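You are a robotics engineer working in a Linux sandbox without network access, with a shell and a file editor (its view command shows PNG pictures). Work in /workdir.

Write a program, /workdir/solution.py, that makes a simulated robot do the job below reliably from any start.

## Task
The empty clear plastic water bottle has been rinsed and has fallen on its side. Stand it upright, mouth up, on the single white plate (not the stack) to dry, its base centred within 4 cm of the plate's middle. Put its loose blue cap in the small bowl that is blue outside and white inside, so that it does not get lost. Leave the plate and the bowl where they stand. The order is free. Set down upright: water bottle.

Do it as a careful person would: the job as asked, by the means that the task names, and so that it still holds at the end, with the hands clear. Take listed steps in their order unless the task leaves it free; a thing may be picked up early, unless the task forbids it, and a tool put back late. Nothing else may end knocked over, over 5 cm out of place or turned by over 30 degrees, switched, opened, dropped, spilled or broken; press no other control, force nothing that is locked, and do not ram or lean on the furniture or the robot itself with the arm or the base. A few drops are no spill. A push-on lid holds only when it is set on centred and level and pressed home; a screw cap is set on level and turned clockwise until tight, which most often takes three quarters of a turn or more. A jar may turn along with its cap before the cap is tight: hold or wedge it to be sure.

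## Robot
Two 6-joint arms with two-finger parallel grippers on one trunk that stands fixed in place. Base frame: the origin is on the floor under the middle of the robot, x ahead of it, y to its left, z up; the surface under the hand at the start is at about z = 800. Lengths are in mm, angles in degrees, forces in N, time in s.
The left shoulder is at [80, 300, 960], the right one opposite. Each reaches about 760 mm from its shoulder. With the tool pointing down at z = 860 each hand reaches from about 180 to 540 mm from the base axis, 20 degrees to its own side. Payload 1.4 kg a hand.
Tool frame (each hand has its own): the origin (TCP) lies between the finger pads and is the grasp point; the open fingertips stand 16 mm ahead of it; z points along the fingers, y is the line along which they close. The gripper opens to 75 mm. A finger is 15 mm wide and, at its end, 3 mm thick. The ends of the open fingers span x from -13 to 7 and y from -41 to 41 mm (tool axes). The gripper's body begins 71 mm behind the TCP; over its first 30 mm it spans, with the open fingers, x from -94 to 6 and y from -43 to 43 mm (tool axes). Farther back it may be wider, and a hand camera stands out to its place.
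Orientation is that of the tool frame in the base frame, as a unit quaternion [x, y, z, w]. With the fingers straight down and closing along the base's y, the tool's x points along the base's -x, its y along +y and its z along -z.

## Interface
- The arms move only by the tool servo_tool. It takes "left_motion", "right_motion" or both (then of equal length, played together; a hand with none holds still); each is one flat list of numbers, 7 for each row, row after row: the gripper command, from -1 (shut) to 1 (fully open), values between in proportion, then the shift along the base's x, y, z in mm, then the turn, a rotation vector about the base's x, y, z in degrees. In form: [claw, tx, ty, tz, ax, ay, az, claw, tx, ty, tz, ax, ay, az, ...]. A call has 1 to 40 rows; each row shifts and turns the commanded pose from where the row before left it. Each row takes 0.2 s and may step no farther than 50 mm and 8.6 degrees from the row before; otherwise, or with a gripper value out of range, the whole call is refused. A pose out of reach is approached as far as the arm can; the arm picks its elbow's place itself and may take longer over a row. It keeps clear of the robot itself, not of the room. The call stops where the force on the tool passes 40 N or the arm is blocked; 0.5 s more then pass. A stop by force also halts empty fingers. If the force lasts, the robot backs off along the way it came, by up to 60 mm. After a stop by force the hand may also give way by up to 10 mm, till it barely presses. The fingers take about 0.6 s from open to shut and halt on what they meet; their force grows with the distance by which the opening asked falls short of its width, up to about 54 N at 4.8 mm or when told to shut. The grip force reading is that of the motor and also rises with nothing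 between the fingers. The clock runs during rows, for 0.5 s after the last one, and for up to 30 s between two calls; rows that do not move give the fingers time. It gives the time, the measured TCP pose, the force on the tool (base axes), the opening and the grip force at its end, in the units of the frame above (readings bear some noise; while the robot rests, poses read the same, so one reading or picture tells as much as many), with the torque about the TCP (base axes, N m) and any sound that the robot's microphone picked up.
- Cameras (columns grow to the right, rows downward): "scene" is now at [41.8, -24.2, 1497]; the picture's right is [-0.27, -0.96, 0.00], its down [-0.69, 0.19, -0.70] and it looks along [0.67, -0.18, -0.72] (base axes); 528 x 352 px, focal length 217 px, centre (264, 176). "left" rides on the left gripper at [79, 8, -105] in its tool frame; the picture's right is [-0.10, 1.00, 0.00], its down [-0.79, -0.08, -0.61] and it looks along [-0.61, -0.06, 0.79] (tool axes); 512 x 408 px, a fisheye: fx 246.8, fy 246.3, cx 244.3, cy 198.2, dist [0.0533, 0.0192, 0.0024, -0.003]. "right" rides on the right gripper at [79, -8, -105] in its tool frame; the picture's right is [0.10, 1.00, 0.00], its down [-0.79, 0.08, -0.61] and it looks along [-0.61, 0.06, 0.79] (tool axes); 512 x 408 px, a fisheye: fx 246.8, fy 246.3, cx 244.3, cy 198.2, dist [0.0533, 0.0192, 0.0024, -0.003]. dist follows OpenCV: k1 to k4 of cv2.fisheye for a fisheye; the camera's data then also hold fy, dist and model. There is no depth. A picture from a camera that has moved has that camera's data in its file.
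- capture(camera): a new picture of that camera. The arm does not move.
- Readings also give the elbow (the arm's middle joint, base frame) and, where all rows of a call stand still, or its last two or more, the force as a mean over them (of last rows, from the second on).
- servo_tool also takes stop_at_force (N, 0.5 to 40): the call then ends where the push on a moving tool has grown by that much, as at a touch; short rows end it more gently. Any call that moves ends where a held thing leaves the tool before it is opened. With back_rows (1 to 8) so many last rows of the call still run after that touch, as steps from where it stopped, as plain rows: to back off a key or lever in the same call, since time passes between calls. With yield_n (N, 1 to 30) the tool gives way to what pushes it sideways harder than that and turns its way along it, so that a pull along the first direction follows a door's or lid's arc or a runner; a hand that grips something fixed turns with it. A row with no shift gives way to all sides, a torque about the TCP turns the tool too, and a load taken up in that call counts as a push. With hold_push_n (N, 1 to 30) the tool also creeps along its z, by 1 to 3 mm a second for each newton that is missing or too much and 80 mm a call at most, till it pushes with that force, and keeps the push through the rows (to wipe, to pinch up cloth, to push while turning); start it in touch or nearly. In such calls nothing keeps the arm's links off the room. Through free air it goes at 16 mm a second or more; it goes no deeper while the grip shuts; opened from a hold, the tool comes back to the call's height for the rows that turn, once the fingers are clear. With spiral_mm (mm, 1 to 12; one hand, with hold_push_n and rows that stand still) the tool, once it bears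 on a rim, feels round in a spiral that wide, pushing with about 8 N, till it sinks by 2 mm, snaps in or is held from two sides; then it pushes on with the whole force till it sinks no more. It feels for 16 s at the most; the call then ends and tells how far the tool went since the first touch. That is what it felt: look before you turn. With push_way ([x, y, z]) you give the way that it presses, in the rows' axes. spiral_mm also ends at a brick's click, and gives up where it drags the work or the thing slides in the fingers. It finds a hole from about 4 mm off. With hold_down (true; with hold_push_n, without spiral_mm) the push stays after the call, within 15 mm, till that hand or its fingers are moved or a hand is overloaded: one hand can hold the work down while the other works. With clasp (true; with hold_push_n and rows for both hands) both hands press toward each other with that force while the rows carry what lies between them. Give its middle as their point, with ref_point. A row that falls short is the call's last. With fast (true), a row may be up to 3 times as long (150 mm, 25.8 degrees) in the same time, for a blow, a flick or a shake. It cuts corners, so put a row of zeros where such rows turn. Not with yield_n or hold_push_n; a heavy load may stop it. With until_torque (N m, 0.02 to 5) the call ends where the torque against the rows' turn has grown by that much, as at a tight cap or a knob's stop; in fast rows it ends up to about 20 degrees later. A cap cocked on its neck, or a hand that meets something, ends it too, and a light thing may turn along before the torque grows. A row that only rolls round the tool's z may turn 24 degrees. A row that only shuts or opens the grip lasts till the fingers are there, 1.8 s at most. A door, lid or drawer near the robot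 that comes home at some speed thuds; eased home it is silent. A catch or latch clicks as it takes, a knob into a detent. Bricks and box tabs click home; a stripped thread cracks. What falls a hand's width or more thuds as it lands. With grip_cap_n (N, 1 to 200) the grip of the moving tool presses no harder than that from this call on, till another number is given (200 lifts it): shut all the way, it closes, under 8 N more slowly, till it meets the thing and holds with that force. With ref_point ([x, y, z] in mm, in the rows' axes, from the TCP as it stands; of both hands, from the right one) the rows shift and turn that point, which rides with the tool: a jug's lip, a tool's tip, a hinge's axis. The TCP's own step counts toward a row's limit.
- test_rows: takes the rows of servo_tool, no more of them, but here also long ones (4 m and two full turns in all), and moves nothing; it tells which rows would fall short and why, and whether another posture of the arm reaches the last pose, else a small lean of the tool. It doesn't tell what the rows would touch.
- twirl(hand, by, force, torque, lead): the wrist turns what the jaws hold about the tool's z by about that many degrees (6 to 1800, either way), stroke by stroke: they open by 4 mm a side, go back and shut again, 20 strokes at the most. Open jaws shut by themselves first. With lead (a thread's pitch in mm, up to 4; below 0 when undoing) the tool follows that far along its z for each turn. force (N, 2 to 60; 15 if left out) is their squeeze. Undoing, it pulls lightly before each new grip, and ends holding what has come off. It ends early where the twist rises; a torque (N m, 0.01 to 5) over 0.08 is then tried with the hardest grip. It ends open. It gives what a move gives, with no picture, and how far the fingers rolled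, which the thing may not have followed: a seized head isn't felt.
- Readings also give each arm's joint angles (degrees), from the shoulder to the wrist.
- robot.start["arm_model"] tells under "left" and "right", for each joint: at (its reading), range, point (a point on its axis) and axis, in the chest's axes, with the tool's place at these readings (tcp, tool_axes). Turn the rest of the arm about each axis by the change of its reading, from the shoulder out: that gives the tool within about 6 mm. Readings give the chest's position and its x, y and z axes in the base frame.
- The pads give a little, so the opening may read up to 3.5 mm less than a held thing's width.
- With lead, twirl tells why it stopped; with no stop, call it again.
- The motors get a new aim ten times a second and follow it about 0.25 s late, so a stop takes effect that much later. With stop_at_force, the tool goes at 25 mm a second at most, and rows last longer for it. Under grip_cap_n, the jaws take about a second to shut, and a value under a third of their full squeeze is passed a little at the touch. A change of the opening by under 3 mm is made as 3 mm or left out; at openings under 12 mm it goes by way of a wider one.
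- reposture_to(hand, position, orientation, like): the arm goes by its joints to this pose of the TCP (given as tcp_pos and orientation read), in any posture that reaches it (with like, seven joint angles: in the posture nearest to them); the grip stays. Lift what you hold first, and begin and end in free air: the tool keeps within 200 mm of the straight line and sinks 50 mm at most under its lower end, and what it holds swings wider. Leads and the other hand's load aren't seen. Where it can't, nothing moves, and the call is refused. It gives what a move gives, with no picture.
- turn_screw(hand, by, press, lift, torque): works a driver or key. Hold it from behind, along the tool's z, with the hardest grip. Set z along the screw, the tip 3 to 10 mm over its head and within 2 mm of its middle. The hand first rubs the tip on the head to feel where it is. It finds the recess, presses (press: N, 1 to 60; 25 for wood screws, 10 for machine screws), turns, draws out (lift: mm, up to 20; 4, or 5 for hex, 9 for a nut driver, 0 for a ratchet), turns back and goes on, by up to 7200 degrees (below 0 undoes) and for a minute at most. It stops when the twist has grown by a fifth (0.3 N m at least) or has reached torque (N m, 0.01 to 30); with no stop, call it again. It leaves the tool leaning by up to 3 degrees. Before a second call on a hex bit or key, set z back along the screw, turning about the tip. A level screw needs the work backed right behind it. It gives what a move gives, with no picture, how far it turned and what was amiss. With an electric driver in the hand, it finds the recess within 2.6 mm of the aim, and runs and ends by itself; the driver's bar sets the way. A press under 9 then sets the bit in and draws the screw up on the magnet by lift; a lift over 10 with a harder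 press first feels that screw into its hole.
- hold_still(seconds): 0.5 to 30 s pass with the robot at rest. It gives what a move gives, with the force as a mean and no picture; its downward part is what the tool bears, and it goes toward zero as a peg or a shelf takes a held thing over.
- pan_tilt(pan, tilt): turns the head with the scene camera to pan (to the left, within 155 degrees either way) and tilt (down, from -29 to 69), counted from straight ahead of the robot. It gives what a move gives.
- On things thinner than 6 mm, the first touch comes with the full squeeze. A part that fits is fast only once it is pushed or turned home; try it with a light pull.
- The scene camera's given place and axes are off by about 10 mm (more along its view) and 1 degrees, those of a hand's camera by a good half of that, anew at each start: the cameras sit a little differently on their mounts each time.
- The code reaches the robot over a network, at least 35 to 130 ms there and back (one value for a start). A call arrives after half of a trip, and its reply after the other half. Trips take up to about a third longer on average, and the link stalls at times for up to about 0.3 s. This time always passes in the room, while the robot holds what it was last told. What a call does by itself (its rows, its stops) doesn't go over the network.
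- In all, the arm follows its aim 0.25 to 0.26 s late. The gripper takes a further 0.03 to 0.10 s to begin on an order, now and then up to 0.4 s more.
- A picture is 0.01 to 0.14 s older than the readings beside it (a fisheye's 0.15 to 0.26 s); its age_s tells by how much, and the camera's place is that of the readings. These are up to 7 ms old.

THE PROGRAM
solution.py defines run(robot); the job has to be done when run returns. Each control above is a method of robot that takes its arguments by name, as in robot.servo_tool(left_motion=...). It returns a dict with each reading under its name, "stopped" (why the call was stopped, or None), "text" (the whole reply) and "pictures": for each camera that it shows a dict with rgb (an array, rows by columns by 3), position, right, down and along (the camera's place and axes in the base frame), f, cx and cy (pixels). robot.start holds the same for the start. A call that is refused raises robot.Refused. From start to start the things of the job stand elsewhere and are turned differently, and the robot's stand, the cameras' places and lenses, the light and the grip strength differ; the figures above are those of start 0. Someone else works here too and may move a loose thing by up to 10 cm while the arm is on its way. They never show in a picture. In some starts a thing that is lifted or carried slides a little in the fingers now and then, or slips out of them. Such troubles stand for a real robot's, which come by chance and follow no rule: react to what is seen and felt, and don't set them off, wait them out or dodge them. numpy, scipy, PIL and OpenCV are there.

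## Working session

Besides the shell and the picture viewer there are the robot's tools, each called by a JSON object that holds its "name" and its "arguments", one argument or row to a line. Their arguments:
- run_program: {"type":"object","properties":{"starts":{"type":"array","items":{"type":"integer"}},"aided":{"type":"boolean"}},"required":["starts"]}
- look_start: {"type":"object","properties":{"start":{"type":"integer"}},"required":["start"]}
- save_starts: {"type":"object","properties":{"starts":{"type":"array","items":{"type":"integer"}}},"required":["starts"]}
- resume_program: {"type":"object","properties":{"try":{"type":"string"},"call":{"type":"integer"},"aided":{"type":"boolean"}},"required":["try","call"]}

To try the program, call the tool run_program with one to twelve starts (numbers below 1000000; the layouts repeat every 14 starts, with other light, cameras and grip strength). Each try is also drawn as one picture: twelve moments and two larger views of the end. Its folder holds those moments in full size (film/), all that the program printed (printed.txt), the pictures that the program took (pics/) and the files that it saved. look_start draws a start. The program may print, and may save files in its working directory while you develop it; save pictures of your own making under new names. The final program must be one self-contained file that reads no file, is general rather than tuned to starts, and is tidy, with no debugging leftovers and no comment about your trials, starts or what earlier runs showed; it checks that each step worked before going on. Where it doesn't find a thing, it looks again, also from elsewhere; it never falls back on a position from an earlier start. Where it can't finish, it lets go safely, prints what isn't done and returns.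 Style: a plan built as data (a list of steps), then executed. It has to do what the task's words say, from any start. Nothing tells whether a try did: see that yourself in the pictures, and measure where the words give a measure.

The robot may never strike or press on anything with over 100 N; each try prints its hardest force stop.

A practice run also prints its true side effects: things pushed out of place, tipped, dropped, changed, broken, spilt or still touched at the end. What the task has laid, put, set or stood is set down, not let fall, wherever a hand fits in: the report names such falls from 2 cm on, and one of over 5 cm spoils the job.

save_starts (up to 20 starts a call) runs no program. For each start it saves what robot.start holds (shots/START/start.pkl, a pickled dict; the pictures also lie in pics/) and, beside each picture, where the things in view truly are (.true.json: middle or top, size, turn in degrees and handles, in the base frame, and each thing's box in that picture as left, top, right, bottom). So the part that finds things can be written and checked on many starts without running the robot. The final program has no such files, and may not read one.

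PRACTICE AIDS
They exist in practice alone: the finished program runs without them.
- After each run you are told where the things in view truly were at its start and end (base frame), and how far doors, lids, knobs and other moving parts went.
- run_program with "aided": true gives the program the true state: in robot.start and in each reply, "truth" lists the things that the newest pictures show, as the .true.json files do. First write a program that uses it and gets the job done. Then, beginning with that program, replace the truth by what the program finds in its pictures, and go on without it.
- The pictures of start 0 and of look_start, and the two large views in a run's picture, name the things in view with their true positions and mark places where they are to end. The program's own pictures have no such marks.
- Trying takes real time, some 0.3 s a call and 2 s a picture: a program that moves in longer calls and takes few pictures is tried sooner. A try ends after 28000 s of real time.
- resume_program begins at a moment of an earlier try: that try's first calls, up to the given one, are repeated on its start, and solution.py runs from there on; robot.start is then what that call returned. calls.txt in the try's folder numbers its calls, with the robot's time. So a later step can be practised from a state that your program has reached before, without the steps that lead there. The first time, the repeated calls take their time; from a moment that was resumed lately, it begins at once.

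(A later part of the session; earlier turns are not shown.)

```bash
cd /workdir; ls; ls parts runs; cat parts/a_geom.py parts/a0_const.py
```

```text
kin_dev.py
lib_dev.py
parts
pics
runs
shots
solution.py
start0
parts:
a0_const.py
a_geom.py
b_see.py
c_kin.py
x_exp1.py
x_exp2.py

runs:
002_start1
003_start3
004_start1
004_start8
import cv2
import numpy as np
from scipy.spatial.transform import Rotation

UP = np.array([0.0, 0.0, 1.0])


# ---------------------------------------------------------------- geometry

def unit(v):
    v = np.asarray(v, float)
    return v / np.maximum(np.linalg.norm(v, axis=-1, keepdims=True), 1e-9)


def turn(degrees):
    """Rotation matrix of a rotation vector given in degrees."""
    return Rotation.from_rotvec(np.radians(degrees)).as_matrix()


def turn_of(matrix):
    """Rotation vector, in degrees, of a rotation matrix."""
    return np.degrees(Rotation.from_matrix(matrix).as_rotvec())


def heading(degrees):
    """Level unit vector(s) at that angle from the base's x."""
    a = np.radians(degrees)
    return np.stack([np.cos(a), np.sin(a), np.zeros_like(a)], -1)


def angle_between(a, b):
    return float(np.degrees(np.arccos(np.clip(unit(a) @ unit(b), -1, 1))))


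def circle(centre, axis, radius, count):
    """Points anticlockwise round each axis: (..., 3) gives (..., count, 3)."""
    centre, axis = np.broadcast_arrays(np.asarray(centre, float), unit(axis))
    u = unit(np.cross(axis, np.where(np.abs(axis[..., 2:]) < 0.7, UP, [1.0, 0.0, 0.0])))
    v = np.cross(axis, u)
    a = np.linspace(0, 2 * np.pi, count, endpoint=False)[:, None]
    return centre[..., None, :] + radius * (np.cos(a) * u[..., None, :] + np.sin(a) * v[..., None, :])


def climb(score, start, spread, rounds=12, count=250):
    """Maximise a vectorised score by the cross-entropy method; gives (best, its score)."""
    rng = np.random.default_rng(0)
    mean = best = np.asarray(start, float)
    cov = np.diag(np.square(np.asarray(spread, float)))
    for _ in range(rounds):
        tries = np.vstack([best, rng.multivariate_normal(mean, cov, count)])
        values = score(tries)
        order = np.argsort(-values)[:count // 8]
        best, top = tries[order[0]], float(values[order[0]])
        steps = tries[order] - mean
        cov = 0.25 * cov + 0.75 * steps.T @ steps / len(steps)
        mean = tries[order].mean(0)
    return best, top


def disc(radius):
    return cv2.getStructuringElement(cv2.MORPH_ELLIPSE, (2 * radius + 1, 2 * radius + 1))


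class View:
    """One picture with its camera, and the maps of lightness and blueness made from it."""

    def __init__(self, picture):
        self.rgb = np.asarray(picture["rgb"], np.float32)
        self.pos = np.asarray(picture["position"], float)
        self.axes = np.column_stack([picture["right"], picture["down"], picture["along"]])
        self.focal = np.array([picture["f"], picture.get("fy", picture["f"])])
        self.centre = np.array([picture["cx"], picture["cy"]])
        self.dist = picture["dist"] if picture.get("model") == "fisheye" else None
        self.maps = {}
        self.hidden = np.zeros(self.rgb.shape[:2], np.uint8)

    def pixels(self, points):
        p = (np.asarray(points, float) - self.pos) @ self.axes
        if self.dist is None:
            return self.centre + self.focal * p[..., :2] / np.maximum(p[..., 2:], 1.0)
        r = np.linalg.norm(p[..., :2], axis=-1, keepdims=True) + 1e-9
        t = np.minimum(np.arctan2(r, p[..., 2:]), 1.5)
        return self.centre + self.focal * p[..., :2] / r * t * np.polyval([*self.dist[::-1], 1], t * t)

    def rays(self, uv):
        flat = (uv - self.centre) / self.focal
        r = np.linalg.norm(flat, axis=-1, keepdims=True) + 1e-9
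        t = np.linspace(0, 1.5, 300)
        t = np.arctan(r) if self.dist is None else np.interp(r, t * np.polyval([*self.dist[::-1], 1], t * t), t)
        return np.concatenate([flat / r * np.sin(t), np.cos(t)], -1) @ self.axes.T

    def hide(self, points):
        """Leave out the part of the picture that the hull of these points covers."""
        cv2.fillConvexPoly(self.hidden, cv2.convexHull(np.round(self.pixels(points)).astype(np.int32)), 1)

    def shows(self, uv):
        rows, cols = self.hidden.shape
        spot = np.clip(uv, 2, [cols - 3, rows - 3])
        shown = (spot == uv).all(-1) & (self.hidden[spot[..., 1].astype(int), spot[..., 0].astype(int)] == 0)
        return shown if self.dist is None else shown & (np.linalg.norm(uv - self.centre, axis=-1) < 275)

    def map(self, kind, blur):
        """'light' and 'blue' are logarithmic, 'tint' is linear blue, 'ink' is near 1 within blur pixels of blue print."""
        if (kind, blur) not in self.maps:
            if kind == "ink":
                blue = self.map("blue", 0.7)
                lines = cv2.morphologyEx(blue, cv2.MORPH_TOPHAT, disc(5))
                ink = np.clip(np.maximum((lines - 0.03) / 0.12, (blue - 0.3) / 0.2), 0, 1)
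                made = cv2.GaussianBlur(cv2.dilate(ink, disc(int(blur))), (0, 0), 0.5 + blur / 2)
            elif kind == "tint":
                soft = cv2.GaussianBlur(self.rgb, (0, 0), blur) + 12
                made = (soft[..., 2] - soft[..., 0] * np.median(soft[..., 2] / soft[..., 0])) / np.median(soft)
            else:
                soft = cv2.GaussianBlur(self.rgb, (0, 0), blur) + 12
                made = np.log(soft.mean(2) if kind == "light" else soft[..., 2] / soft[..., 0])
                made -= np.median(made)
            self.maps[kind, blur] = made
        return self.maps[kind, blur]

    def read(self, kind, uv, blur=0.7):
        """A map's values at these pixels."""
        flat = np.asarray(uv, np.float32).reshape(-1, 2)
        padded = np.pad(flat, ((0, 1024 - len(flat) % 1024), (0, 0))).reshape(-1, 1024, 2)
        values = cv2.remap(self.map(kind, blur), padded, None, cv2.INTER_LINEAR, borderMode=cv2.BORDER_REPLICATE)
        return values.ravel()[:len(flat)].reshape(np.shape(uv)[:-1])

    def outline(self, loop):
        """Pixels of a closed curve and the outward normals there."""
        uv = self.pixels(loop)
        along = unit(np.roll(uv, -1, -2) - np.roll(uv, 1, -2))
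        normal = along[..., ::-1] * [1, -1]
        side = ((uv - uv.mean(-2, keepdims=True)) * normal).sum((-1, -2), keepdims=True)
        return uv, normal * np.sign(side)

    def step(self, kind, uv, normal, blur):
        """How much the map falls across these pixels along the normals."""
        reach = (0.6 + blur) * normal
        return self.read(kind, uv - reach, blur) - self.read(kind, uv + reach, blur)
COUNTER = 800.0
WORK_AREA = ((290, 740), (-620, 480))
PLATE_RADIUS, PLATE_RIM, PLATE_FLOOR = 99.3, 19.0, 6.0
BOWL_RADIUS, BOWL_RIM, BOWL_FLOOR = 59.2, 57.0, 7.5
CAP_RADIUS, CAP_HEIGHT = 15.8, 12.5
BOTTLE_RADIUS, NECK_RADIUS = 32.0, 15.1
LABEL_BAND, LABEL_LINE, NECK_RING = -22.0, 24.0, 108.8
FINGER_OUTLINE = ((-38, 0, -30), (-6.6, 0, 15.2), (3.8, 0.5, 16.6), (5, 2.5, 15.6), (5, 7.8, -12), (5, 23, -48))
```

```bash
cd /workdir; cat parts/b_see.py parts/c_kin.py
```

```text
# ---------------------------------------------------------------- finding things

class Found:
    """A round thing: its middle (a dish's: that of its rim; the bottle's: that of its label) and axis."""

    def __init__(self, centre, axis=UP, score=0.0):
        self.centre, self.axis, self.score = np.asarray(centre, float), unit(axis), score

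    def at(self, height):
        return self.centre + height * self.axis

    def carried(self, pos, rot):
        return Found(pos + rot @ self.centre, rot @ self.axis, self.score)

    def seen_from(self, pos, rot):
        return self.carried(-rot.T @ pos, rot.T)


def rim_score(view, centre, axis, radius, blur):
    """How well a white dish's rim runs along this circle, from -1 to 1."""
    uv, normal = view.outline(circle(centre, axis, radius, 64))
    light = np.tanh(view.step("light", uv, normal, blur) / 0.2)
    warm = np.tanh(-view.step("blue", uv, normal, blur) / 0.08)
    edge = 0.65 * np.maximum(light, -0.5 * light) + 0.35 * warm
    shown = view.shows(uv)
    return (edge * shown).sum(-1) / np.maximum(shown.sum(-1), 32)


def plate_score(view, centre, axis, blur):
    """The rim, and an even, pale face within it."""
    face = view.pixels(np.concatenate([circle(centre, axis, r, 10) for r in (45, 80)], -2))
    shown = view.shows(face)
    light, blue = view.read("light", face, 1.6), view.read("blue", face, 1.6)
    white = np.quantile(light, 0.7, -1, keepdims=True)
    even = (np.abs(light - white) < 0.2) & (np.abs(blue - np.median(blue, -1, keepdims=True)) < 0.04) & (blue < 0.03)
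    even = (even * shown).sum(-1) / np.maximum(shown.sum(-1), 8)
    return rim_score(view, centre, axis, PLATE_RADIUS, blur) + 0.4 * (np.minimum(even / 0.7, 1) - 1)


def bowl_score(view, centre, axis, blur):
    """The rim, and blue on the part of the outer wall that faces the camera."""
    wall = circle(centre - 12 * axis, axis, BOWL_RADIUS - 3, 16)
    facing = (unit(wall - centre[..., None, :] - 2 * axis[..., None, :]) * unit(view.pos - wall)).sum(-1) > 0.1
    uv = view.pixels(wall)
    facing &= view.shows(uv)
    inside = view.read("blue", view.pixels(circle(centre, axis, 40, 8)), blur)
    blue = np.tanh((view.read("blue", uv, blur) - np.median(inside, -1, keepdims=True)) / 0.3)
    outside = ((blue * facing).sum(-1) + 0.7) / (facing.sum(-1) + 1)
    return rim_score(view, centre, axis, BOWL_RADIUS, blur) + 0.6 * (outside - 1)


def cap_score(view, centre, axis, blur):
    """Blue that ends all along the cap's silhouette."""
    loop = circle(centre, axis, CAP_RADIUS, 32)
    near = ((loop - centre[..., None, :]) * (view.pos - loop)).sum(-1, keepdims=True) > 0
    top = axis * np.sign(((view.pos - centre) * axis).sum(-1, keepdims=True)) * CAP_HEIGHT / 2
    uv = view.pixels(loop + np.where(near, -1, 1) * top[..., None, :])
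    edge = np.tanh(view.step("tint", uv, view.outline(loop)[1], blur) / 0.4)
    core = np.tanh(np.median(view.read("blue", view.pixels(circle(centre, axis, 7, 5)), blur), -1) / 0.4)
    shown = view.shows(uv)
    return 0.75 * (edge * shown).sum(-1) / np.maximum(shown.sum(-1), 20) + 0.25 * core


class Barrel:
    """The wall of the bottle in many trial poses, as one camera sees it; angle 0 faces the camera."""

    def __init__(self, view, centre, axis):
        self.view, self.centre, self.axis = view, centre, axis
        sight = view.pos - centre
        self.distance = np.linalg.norm(sight, axis=-1, keepdims=True)
        self.ahead = (sight * axis).sum(-1, keepdims=True)
        front = sight - self.ahead * axis
        self.reach = np.maximum(np.linalg.norm(front, axis=-1, keepdims=True), BOTTLE_RADIUS + 5)
        self.limb = np.arccos(BOTTLE_RADIUS / self.reach)
        self.front = unit(front)
        self.side = np.cross(axis, self.front)

    def pixels(self, height, angle, radius=BOTTLE_RADIUS):
        height, angle = np.asarray(height, float)[..., None], angle[..., None]
        out = np.cos(angle) * self.front[:, None] + np.sin(angle) * self.side[:, None]
        return self.view.pixels(self.centre[:, None] + height * self.axis[:, None] + radius * out)


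def rough_bottle_score(view, centre, axis, blur):
    """Blue near the label's borders and the neck's ring, a pale label, and no blue between them."""
    wall = Barrel(view, centre, axis)
    arc = wall.limb * np.linspace(-0.75, 0.75, 5)
    band, line, ring = (view.read("ink", wall.pixels(height, arc, radius), slack).mean(-1) for height, radius, slack in
                        ((LABEL_BAND, BOTTLE_RADIUS, blur), (LABEL_LINE, BOTTLE_RADIUS, blur),
                         (NECK_RING, NECK_RADIUS, blur + 1)))
    face = wall.pixels([6, 2, 4, 2, 6], arc)
    pale = (np.clip(0.5 + view.read("light", face) / 0.5, 0, 1)
            * np.clip(1 - view.read("blue", face) / 0.12, 0, 1)).mean(-1)
    clear = np.concatenate([wall.pixels([-45, -60, -50, -60, -45], arc), wall.pixels([45, 60, 70, 60, 45], arc, 22),
                            wall.pixels([112, 130, 138, 130, 112], 1.8 * arc, 30)], 1)
    clear = 1 - view.read("ink", clear, 1).mean(-1)
    return ((band + 0.1) * (line + 0.2) * (ring + 0.15) * (pale + 0.05) * clear ** 3) ** 0.5


def bottle_score(view, centre, axis, blur):
    """The label's two blue borders and its sides, and the blue ring on the neck."""
    wall = Barrel(view, centre, axis)
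    pixel = wall.distance / view.focal[0]
    gap = (1.2 + 1.4 * blur) * pixel * np.minimum(wall.distance / wall.reach, 2)
    full = np.clip(0.22 / pixel / max(blur, 0.9), 0.07, 0.3)

    def border(height, half, angle):
        """How much bluer a band is than what lies below it and above it, where it shows."""
        uv = [wall.pixels(height + way * (gap + half), angle) for way in (0, -1, 1)]
        on, below, above = (view.read("blue", u, blur) for u in uv)
        return (np.tanh((on - other) / full) * view.shows(uv[0]) for other in (below, above))

    near, far = wall.limb * np.linspace(-0.85, 0.85, 14), np.pi + (np.pi - wall.limb) * np.linspace(-0.6, 0.6, 6)
    below, above = border(LABEL_BAND, 1.0, near)
    score = (0.75 * below + 0.45 * np.maximum(above, 0)).mean(-1)
    score += np.minimum(*border(LABEL_LINE, 0.0, near)).mean(-1)
    for height, way in ((LABEL_BAND, -1), (LABEL_LINE, 1)):
        open_end = np.clip((way * (wall.ahead - height) / wall.reach)[:, 0] / 0.15, 0, 1)
        score += 0.3 * open_end * np.minimum(*border(height, 0.5, far)).mean(-1)
    for way in (-1, 1):
        uv = wall.pixels(np.linspace(LABEL_BAND + 4, LABEL_LINE - 3, 6), way * wall.limb)
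        normal = unit(uv[:, -1:] - uv[:, :1])[..., ::-1] * [1, -1]
        edge = np.abs(view.step("light", uv, normal, blur)) + 0.5 * np.abs(view.step("blue", uv, normal, blur))
        score += 0.4 * np.tanh(edge / 0.3).mean(-1)
    uv, normal = view.outline(circle(centre + NECK_RING * axis, axis, NECK_RADIUS, 20))
    on, out, within = (view.read("blue", uv + way * (1.5 + 1.4 * blur) * normal, blur) for way in (0, 1, -1))
    ring = 0.7 * np.tanh((on - out) / full) + 0.5 * np.tanh((on - within) / full)
    return (score + (ring * view.shows(uv)).mean(-1)) / 3


def refine(view, score, guess, shift, lean=0.0, blurs=(1.6, 0.7), count=200, rounds=9):
    """Fit a thing near a guess; shift (mm) and lean (degrees) tell how far off that may be."""
    across = circle([0, 0, 0], guess.axis, 1.0, 4)[:2]
    doubt = np.maximum([*np.broadcast_to(shift, 3), lean, lean], 1e-3)
    best, spread = np.zeros(5), doubt

    def poses(x):
        return guess.centre + x[..., :3], unit(guess.axis + np.radians(x[..., 3:]) @ across)

    for blur in blurs:
        best, _ = climb(lambda x: score(view, *poses(x), blur) - 0.003 * np.square(x / doubt).sum(-1),
                        best, spread, rounds, count)
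        spread = np.minimum(doubt, spread * 0.4)
    return Found(*poses(best), float(score(view, *poses(best[None]), blurs[-1])[0]))


def spots(view, height, spacing, near=None, within=0.0):
    """A grid over the counter at that height, as far as the view shows it."""
    x, y = np.meshgrid(*(np.arange(low, high, spacing) for low, high in WORK_AREA))
    grid = np.column_stack([x.ravel(), y.ravel(), np.full(x.size, float(height))])
    if near is not None:
        grid = grid[np.linalg.norm((grid - near)[:, :2], axis=1) < within]
    return grid[view.shows(view.pixels(grid))]


def peaks(view, score, centres, axes, blur, count):
    """The best of these poses that lie apart from each other."""
    values = np.concatenate([score(view, centres[i:i + 4000], axes[i:i + 4000], blur)
                             for i in range(0, len(centres), 4000)] or [[]])
    found = []
    while len(found) < count and np.isfinite(values).any():
        i = np.argmax(values)
        found.append(Found(centres[i], axes[i], values[i]))
        values[(np.linalg.norm(centres - centres[i], axis=1) < 22) & (axes @ axes[i] > 0.9)] = -np.inf
    return found


def fit_bottle(view, guess, shift, lean):
    """The bottle near a guess. Its score needs the rough and the fine match alike."""
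    slack = int(np.clip(0.5 * np.max(shift) * view.focal[0] / np.linalg.norm(guess.centre - view.pos), 1, 6))
    rough = refine(view, rough_bottle_score, guess, shift, lean, (slack, max(slack // 2, 1)), 150, 5)
    fits = [refine(view, bottle_score, start, np.minimum(shift, 5), min(lean, 5), (1.6, 0.7), 200, 8)
            for start in (guess, rough)]
    best = max(fits, key=lambda fit: fit.score)
    best.score *= min(1.0, rough_bottle_score(view, best.centre[None], best.axis[None], 1)[0] / 0.6)
    return best


def find_lying_bottle(view, near=None, within=0.0):
    """Try every heading and slope wherever blue print lies beside something pale."""
    grid = spots(view, COUNTER + BOTTLE_RADIUS + 6, 7, near, within)
    round_ = view.pixels(circle(grid + 15 * UP, UP, 24, 16))
    pale = (view.read("light", round_) > 0) & (view.read("blue", round_) < 0.05)
    grid = grid[(view.read("ink", round_, 2).max(-1) > 0.4) & (pale.sum(-1) >= 3)]
    if not len(grid):
        return None
    slack = int(np.clip(4 * view.focal[0] / np.linalg.norm(grid - view.pos, axis=1).min(), 1, 5))
    axes = np.concatenate([unit(heading(np.arange(0, 360, 7.5)) + slope * UP) for slope in (0.04, -0.2)])
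    rough = peaks(view, rough_bottle_score, np.repeat(grid, len(axes), 0), np.tile(axes, (len(grid), 1)), slack, 6)
    return sorted((fit_bottle(view, guess, 8, 7) for guess in rough), key=lambda fit: -fit.score)


def finger_edges(gap):
    """Points along the silhouette of both fingers, in the tool frame, and its direction at them."""
    corners = np.array(FINGER_OUTLINE) + [0, gap / 2, 0]
    points, along = [], []
    for a, b, count in zip(corners, corners[1:], (12, 3, 3, 8, 8)):
        points.append(a + (b - a) * (np.arange(count)[:, None] + 0.5) / count)
        along.append(np.tile(unit(b - a), (count, 1)))
    points, along = np.vstack(points), np.vstack(along)
    return np.vstack([points, points * [1, -1, 1]]), np.vstack([along, -along * [1, -1, 1]])


def mount_error(views, gap):
    """How far a hand's camera sits from its given place, from views (in the tool frame) of its own fingers."""
    points, along = finger_edges(gap)

    def score(shift, blur):
        total = 0
        for view in views:
            moved = points - shift[:, None]
            uv = view.pixels(moved)
            edge = np.tanh(-view.step("light", uv, unit(view.pixels(moved + along) - uv)[..., ::-1] * [1, -1], blur) / 0.3)
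            total += np.maximum(edge, -0.5 * edge).mean(-1)
        return total / len(views)

    rough, _ = climb(lambda x: score(x, 2.0), np.zeros(3), [6, 6, 7], 8, 400)
    return climb(lambda x: score(x, 0.7), rough, [1.5, 1.5, 1.5], 7)


def hide_hand(view, pos, rot, gap):
    """Mask the hand's own fingers and body in its camera's view."""
    finger = np.array([[-8, -1, 17], [6, 4, 17], [6, -1, 17], [7, 10, -12], [7, 26, -48], [7, 26, -72],
                       [-62, -1, -64], [7, -1, -72]]) + [0, gap / 2, 0]
    body = np.array([[x, y, z] for x, z in ((7, -60), (-20, -58), (0, -110), (-94, -75)) for y in (-55, 0, 55)])
    for part in (finger[:4], finger[[0, 2, 3, 4, 5, 6, 7]]):
        view.hide(pos + part @ rot.T)
        view.hide(pos + (part * [1, -1, 1]) @ rot.T)
    view.hide(pos + body @ rot.T)


def room_turn(view):
    """The small turn of the camera that makes the room's straight edges plumb and level, and its doubt (degrees)."""
    grey = np.clip(128 + 80 * view.map("light", 0.7), 0, 255).astype(np.uint8)
    lines = cv2.createLineSegmentDetector(cv2.LSD_REFINE_STD, 1.0, 0.6, 1.0).detect(grey)[0]
    ends = np.zeros((0, 2, 2)) if lines is None else lines.reshape(-1, 2, 2).astype(float)
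    length = np.linalg.norm(ends[:, 0] - ends[:, 1], axis=1)
    keep = (length > 14) & view.shows(ends).all(-1) & view.shows(ends.mean(1))
    rays, length = view.rays(ends[keep]), np.minimum(length[keep], 70)
    plane, middle = unit(np.cross(rays[:, 0], rays[:, 1])), unit(rays.sum(1))
    lever = np.sqrt(np.maximum(1 - middle ** 2, 0.05)) * np.radians(0.5 + 18 / length)[:, None]

    def misses(turns):
        return np.abs(np.einsum("nij,mj->nmi", turn(turns), plane)) / lever

    def score(turns, width):
        return (np.exp(-0.5 * (misses(turns).min(-1) / width) ** 2) * length).sum(-1) / 30 - (turns ** 2).sum(-1) / 50

    rough, _ = climb(lambda t: score(t, 1.5), np.zeros(3), [4, 4, 4], 6, 400)
    best, _ = climb(lambda t: score(t, 1.0), rough, [1, 1, 1], 6)
    miss = misses(best[None])[0]
    fits, family = miss.min(-1) < 1.5, miss.argmin(-1)
    slope = np.radians(np.cross(plane, np.eye(3)[family]) / lever[np.arange(len(lever)), family, None])[fits]
    return best, np.sqrt(np.diag(np.linalg.inv(slope.T @ slope + np.eye(3) / 25)))


# ---------------------------------------------------------------- arm geometry

class Linkage:
    """Closed-form kinematics of one arm. Joints: yaw, shoulder, elbow, pitch, swing, roll (degrees)."""

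    LOW = np.array([-100, -40, 26, -79, -75, -110])
    HIGH = np.array([100, 105, 160, 79, 75, 110])

    def __init__(self, model, chest):
        point, axis = np.array(model["point"]) + chest, np.array(model["axis"])
        wrist = point[6] + axis[6] * ((point[5] - point[6]) @ axis[6])
        self.foot = np.array([point[0, 0], point[0, 1], point[1, 2]])
        self.offset = np.linalg.norm(point[1] - self.foot)
        self.upper, self.fore, self.drop = np.linalg.norm(np.diff([*point[[1, 3, 4]], wrist], axis=0), axis=1)
        self.crook = model["at"][3] - angle_between(point[3] - point[1], point[4] - point[3])
        self.wrist = np.array(model["tool_axes"]) @ (wrist - chest - model["tcp"])

    def joints(self, pos, rot):
        wrist = pos + rot @ self.wrist - self.foot
        yaw = np.degrees(np.arctan2(wrist[..., 1], wrist[..., 0]))
        ahead, side, along = heading(yaw), heading(yaw + 90), rot[..., 2]
        swing = (along * side).sum(-1)
        link = unit(along - swing[..., None] * side)
        end = wrist - self.drop * link
        out, up = (end * ahead).sum(-1) - self.offset, end[..., 2]
        cosine = (out ** 2 + up ** 2 - self.upper ** 2 - self.fore ** 2) / (2 * self.upper * self.fore)
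        bend = np.arccos(np.clip(cosine, -1, 1))
        shoulder = np.arctan2(out, up) - np.arctan2(self.fore * np.sin(bend), self.upper + self.fore * np.cos(bend))
        elbow = bend + np.radians(self.crook)
        pitch = np.arctan2((link * ahead).sum(-1), link[..., 2]) % (2 * np.pi) - shoulder - elbow
        level = np.cross(side, link)
        roll = np.arctan2((rot[..., 0] * np.cross(along, level)).sum(-1), (rot[..., 0] * level).sum(-1))
        return np.stack([yaw, *np.degrees([shoulder, elbow, pitch, np.arcsin(np.clip(swing, -1, 1)), roll])], -1)

    def pose(self, joints):
        yaw, shoulder, elbow, pitch, swing, roll = joints
        ahead, side = heading(yaw), heading(yaw + 90)
        upper, fore, link = (turn(side * a) @ UP for a in
                             (shoulder, shoulder + elbow - self.crook, shoulder + elbow + pitch))
        along = link * np.cos(np.radians(swing)) + side * np.sin(np.radians(swing))
        across = turn(along * roll) @ np.cross(side, link)
        rot = np.column_stack([across, np.cross(along, across), along])
        wrist = self.foot + self.offset * ahead + self.upper * upper + self.fore * fore + self.drop * link
        return wrist - rot @ self.wrist, rot

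    def slack(self, pos, rot):
        """Degrees left to the nearest joint's end; below zero where the pose is out of reach."""
        joints = self.joints(pos, rot)
        return np.minimum(joints - self.LOW, self.HIGH - joints).min(-1)
```

```bash
cd /workdir; cat parts/x_exp1.py; cat lib_dev.py; cat /tmp/i.py; cat /tmp/e.py
```

```text
import pickle
def graspR(axis,alpha,beta):
    axis=unit(axis);dn=unit(-UP+axis*axis[2]);dn=turn(axis*beta)@dn;a=np.radians(alpha)
    z=np.cos(a)*dn-np.sin(a)*axis;x=-np.cos(a)*axis-np.sin(a)*dn
    return np.c_[x,np.cross(z,x),z]
def placeR(yaw,alpha):
    h=heading(yaw);a=np.radians(alpha)
    z=np.cos(a)*h-np.sin(a)*UP;x=-np.cos(a)*UP-np.sin(a)*h
    return np.c_[x,np.cross(z,x),z]
def run(robot):
    log=[];S={'r':robot.start}
    K={h:Linkage(robot.start['arm_model'][h],np.array(robot.start['chest position'])) for h in ['left','right']}
    def pose(h): return np.array(S['r'][h+'_tcp_pos']),Rotation.from_quat(S['r'][h+'_orientation']).as_matrix()
    C={h:pose(h) for h in K};G={h:1.0 for h in K}
    def rec(tag,r):
        if 'left_tcp_pos' in r: S['r']=r
        log.append((tag,r,S['r']));return r
    def cap(c,tag=''):
        r=rec(c+' '+tag,robot.capture(camera=c));T={t['name']:t for t in r['truth']}
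        print('  pic',c,tag,[(k,T[k]['centre'],T[k]['tilt']) for k in ['water bottle','lid'] if k in T]);return T
    def move(h,p,R,joint=False,fix=False,step=30,**kw):
        p=np.array(p,float)
        p0,R0=pose(h) if fix else C[h]
        if joint:
            q0,q1=K[h].joints(p0,R0),K[h].joints(p,R);n=int(np.abs(q1-q0).sum()/9)+2
            P=[K[h].pose(q0+(q1-q0)*t) for t in np.linspace(0,1,n+1)];P[0]=(p0,R0);P[-1]=(p,R)
        else:
            w=turn_of(R@R0.T);n=int(max(1,np.ceil(np.linalg.norm(p-p0)/step),np.ceil(np.linalg.norm(w)/7)))
            P=[(p0+(p-p0)*t,turn(w*t)@R0) for t in np.linspace(0,1,n+1)]
        rows=[[G[h],*(b[0]-a[0]),*turn_of(b[1]@a[1].T)] for a,b in zip(P,P[1:])]
        C[h]=(C[h][0]+p-p0,R@R0.T@C[h][1])
        for i in range(0,len(rows),40):
            r=rec(f'move {h}',robot.servo_tool(**{h+'_motion':[float(x) for x in np.ravel(rows[i:i+40])]},**kw))
        p1,R1=pose(h)
        print(h,np.round(p),'err',np.round(p1-p,1),np.round(turn_of(R1@R.T),1),'dq',np.round(K[h].joints(p1,R1)-K[h].joints(*C[h]),1),'slack',round(K[h].slack(p,R)),'F',r[h+'_wrist_force'],'gap',r[h+'_finger_gap'],r[h+'_finger_force'],r['stopped'],r['clock'])
        if r['stopped']: C[h]=pose(h)
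    def grip(h,gap,n=1,**kw):
        G[h]=gap/37.5-1
        r=rec('grip',robot.servo_tool(**{h+'_motion':[G[h],0,0,0,0,0,0]*n},**kw))
        print(h,'grip',gap,r[h+'_finger_gap'],r[h+'_finger_force'],r['clock'],[l for l in r['text'].split('\n') if not l.startswith(('left_','right_','chest','head','clock'))])
    rec('start',robot.start)
    D=np.diag([-1.,1,-1]);tiltD=lambda yaw,t: turn(UP*yaw)@turn([0,-t,0])@D
    move('right',[330,-450,1000],tiltD(-25,15));move('left',[330,420,1000],tiltD(20,15))
    rec('pan',robot.pan_tilt(pan=-8,tilt=55))
    T=cap('scene','survey')
    c=np.array(T['lid']['centre']);R=tiltD(10,15)
    for b in [110,50]:
        move('right',c+[0,0,b],R,joint=b>100);c=np.array(cap('right','cap')['lid']['centre'])
    move('right',c+[0,0,25],R,fix=True);cap('right','cap')
    move('right',c+[0,0,-2],R,fix=True,stop_at_force=4,step=5);cap('right','touch')
    move('right',pose('right')[0]+[0,0,2],R,fix=True)
    grip('right',0,6,grip_cap_n=12)
    move('right',c+[0,0,110],R);T2=cap('right','held cap')
    b=np.array(T['rice bowl']['centre']);R=tiltD(0,20)
    move('right',[b[0],b[1],915],R);cap('right','bowl')
    move('right',[b[0],b[1],870],R,fix=True);cap('right','bowl')
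    move('right',[b[0],b[1],815],R,fix=True,stop_at_force=4,step=5);cap('right','in bowl')
    grip('right',42,3)
    move('right',[b[0],b[1],915],R);grip('right',75);cap('right','after')
    move('right',[330,-450,1000],tiltD(-25,15),joint=True)
    T=cap('scene','survey')
    c=np.array(T['water bottle']['centre']);t=np.radians(T['water bottle']['tilt']);ax=np.array([0,-np.sin(t),np.cos(t)])
    for be in range(0,40,2):
        R=graspR(ax,10,be)
        if min(K['left'].slack(c-b*R[:,2],R) for b in [0,70])>3: break
    print('beta',be)
    Rv=graspR(ax,5,be+8)
    move('left',c-130*Rv[:,2],Rv,joint=True);cap('left','view')
    move('left',c-70*R[:,2],R);c=np.array(cap('left','pre')['water bottle']['centre'])
    move('left',c-45*R[:,2],R,fix=True);cap('left','pre')
    move('left',c-20*R[:,2],R,fix=True,step=10)
    move('left',c-5*R[:,2],R,fix=True,step=5);cap('left','at')
    grip('left',0,8,grip_cap_n=8);cap('left','gripped')
    move('left',c+[-20,0,70],graspR(ax,0,be+5),step=15);cap('left','lifted')
    pl=np.array(T['side plate']['centre']);R=placeR(-40,10)
    move('left',[pl[0],pl[1],809+107+45],R,joint=True);cap('left','upright');cap('scene','upright')
    move('right',[pl[0]-60,pl[1]-200,930],turn(UP*75)@turn([0,-20,0])@D,joint=True);cap('right','upright')
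    move('left',[pl[0],pl[1],809+107+25],R,fix=True,step=10)
    move('left',[pl[0],pl[1],809+107-20],R,fix=True,stop_at_force=3,step=4);cap('left','down');cap('right','down')
    grip('left',75,5);cap('left','open')
    move('left',pose('left')[0]-70*heading(-40)+[0,0,10],R,fix=True,step=10);cap('left','back')
    move('left',pose('left')[0]-50*heading(-40)+[0,0,80],R,fix=True);cap('right','end');cap('scene','end')
    pickle.dump(log,open('log.pkl','wb'))
import pickle,json,os,numpy as np,cv2
def load(s):
    d=pickle.load(open(f'/workdir/shots/{s}/start.pkl','rb'))
    T={}
    for c in ['scene','left','right']:
        for t in json.load(open(f'/workdir/shots/{s}/pics/000_{c}.true.json'))['things']:
            T[t['name']]=t
    return d,T
def project(p,P):
    P=np.asarray(P,float)-np.asarray(p['position'])
    x=P@np.asarray(p['right']);y=P@np.asarray(p['down']);z=P@np.asarray(p['along'])
    if p.get('model')=='fisheye':
        r=np.hypot(x,y)+1e-9;t=np.arctan2(r,z);k=p['dist']
        td=t*(1+k[0]*t**2+k[1]*t**4+k[2]*t**6+k[3]*t**8)
        return p['cx']+p['f']*td*x/r,p['cy']+p['fy']*td*y/r
    return p['cx']+p['f']*x/z,p['cy']+p['f']*y/z
def ray(v,uv):
    d=(np.asarray(uv,float)-v.centre)/v.focal
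    if v.dist is not None:
        r=np.linalg.norm(d,axis=-1,keepdims=True)+1e-9
        ts=np.linspace(0,1.5,2000);t=np.interp(r,ts*np.polyval([*v.dist[::-1],1],ts*ts),ts)
        d=np.concatenate([d/r*np.sin(t),np.cos(t)],-1)
    else: d=np.concatenate([d,np.ones(d.shape[:-1]+(1,))],-1)
    return d@v.axes.T
def draw(v,sets,scale=2,crop=None):
    im=cv2.resize(np.ascontiguousarray(v.rgb[...,::-1]).astype(np.uint8),None,fx=scale,fy=scale,interpolation=cv2.INTER_CUBIC)
    for P,col in sets:
        for u in v.pixels(np.asarray(P).reshape(-1,3)):
            cv2.circle(im,tuple(int(round(x)) for x in (u+.5)*scale-.5),1,col,-1)
    if crop is not None:
        x0,y0,x1,y1=[int(c*scale) for c in crop];im=im[max(y0,0):y1,max(x0,0):x1]
    return im
def sheet(ims,n,path='/tmp/m.png'):
    h=max(i.shape[0] for i in ims);w=max(i.shape[1] for i in ims)
    ims=[cv2.copyMakeBorder(i,0,h-i.shape[0],0,w-i.shape[1],0) for i in ims]
    while len(ims)%n: ims.append(np.zeros_like(ims[0]))
    cv2.imwrite(path,np.vstack([np.hstack(ims[i:i+n]) for i in range(0,len(ims),n)]))
STARTS=[s for s in range(20) if s not in (9,10)]
def showlog(run,tags,n=3,scale=1.0):
    L=pickle.load(open(f'/workdir/runs/{run}/log.pkl','rb'));ims=[]
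    for t,r,s in L:
        if t in tags:
            for p in r['pictures'].values():
                im=cv2.resize(np.ascontiguousarray(p['rgb'][...,::-1]),None,fx=scale,fy=scale,interpolation=cv2.INTER_CUBIC);cv2.putText(im,t,(5,20),0,0.6,(0,255,255),2);ims.append(im)
    sheet(ims,n)
def pics(run,tags=None):
    L=pickle.load(open(f'/workdir/runs/{run}/log.pkl','rb'));out=[]
    for t,r,s in L:
        if r.get('pictures') and t!='start' and (tags is None or t in tags):
            for c,p in r['pictures'].items(): out.append((t,p,{x['name']:x for x in r.get('truth',[])},s))
    return out
def handpose(s,h):
    from scipy.spatial.transform import Rotation
    return np.array(s[h+'_tcp_pos']),Rotation.from_quat(s[h+'_orientation']).as_matrix()
__name__='x';exec(open('/tmp/e.py').read())
def analyse(run):
  L=pickle.load(open(f'runs/{run}/log.pkl','rb'));d=L[0][1];M={}
  for h in ['left','right']:
    v=View(d['pictures'][h]);p,R=handpose(d,h);v.pos=R.T@(v.pos-p);v.axes=R.T@v.axes;M[h]=mount_error([v],75)[0];print(h,M[h])
  for t,p,T,s in pics(run):
    h=t.split()[0]
    if h=='scene': continue
    v=View(p);tp,R=handpose(s,h);v.pos=v.pos+R@M[h];hide_hand(v,tp,R,s[h+'_finger_gap']);w,dw=room_turn(v);out=[f'{w} +-{dw}'];W=turn(w);v.pos=tp+W@(v.pos-tp);v.axes=W@v.axes
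    for name,sc,z,lean in [('side plate',plate_score,819,4),('rice bowl',bowl_score,857,4),('lid',cap_score,None,0)]:
        if name not in T: continue
        c=np.array(T[name]['centre']);c[2]=z or c[2]
        if not v.shows(v.pixels(c)) or np.linalg.norm(c-v.pos)>350: continue
        f=refine(v,sc,Found(c),8,lean/2,(3.0,1.6,0.7),200,8)
        if f.score>0.4: out.append(f"{name[-5:]} {f.score:.2f} {f.centre-c}"+(f" n{np.degrees(f.axis[:2])}" if lean else ''))
    if h=='left' and 'water bottle' in T and T['water bottle']['tilt']>60:
        c=find_lying_bottle(v,np.array(T['water bottle']['centre']),50)
        if c: f=c[0];out.append(f"bottle {f.score:.2f} {f.at(16)-T['water bottle']['centre']} {angle_between(f.axis,UP):.1f}/{T['water bottle']['tilt']} yaw {np.degrees(np.arctan2(f.axis[1],f.axis[0])):.1f}")
    print(t,tp.round(),*out,sep=' | ')
for r in sys.argv[1:]: analyse(r)
import sys,time;sys.path.insert(0,'/workdir')
from lib_dev import *
for f in ['a_geom','a0_const','b_see']: exec(open(f'/workdir/parts/{f}.py').read())
np.set_printoptions(precision=1,suppress=True,linewidth=200)
if __name__=='__main__':
  S=[(s,load(s)[0]['pictures']['scene'],load(s)[1]) for s in STARTS]+[(t,p,T) for t,p,T,s in pics('003_start3',['scene survey'])]
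  for s,p,T in S:
    v=View(p);out=[]
    for name,sc,h,sp in [('side plate',plate_score,819,7),('rice bowl',bowl_score,857,6),('lid',cap_score,806.5,5)]:
        g=spots(v,h,sp);c=[refine(v,sc,f,[4,4,3],0,(0.7,),80,5) for f in peaks(v,sc,g,np.tile(UP,(len(g),1)),1.0,4)]
        e=[np.linalg.norm((f.centre-T[name]['centre'])[:2]) for f in c]
        ok=[f for f,d in zip(c,e) if d<45];no=[f for f,d in zip(c,e) if d>=45]
        out.append(f"{name[-5:]} "+(f"{max(f.score for f in ok):.2f} {(max(ok,key=lambda f:f.score).centre-T[name]['centre'])[:2].round()}" if ok else 'none')+(f" / {max(f.score for f in no):.2f} {max(no,key=lambda f:f.score).centre[:2].round()}" if no else ''))
    print(s,*out,sep=' | ')
```

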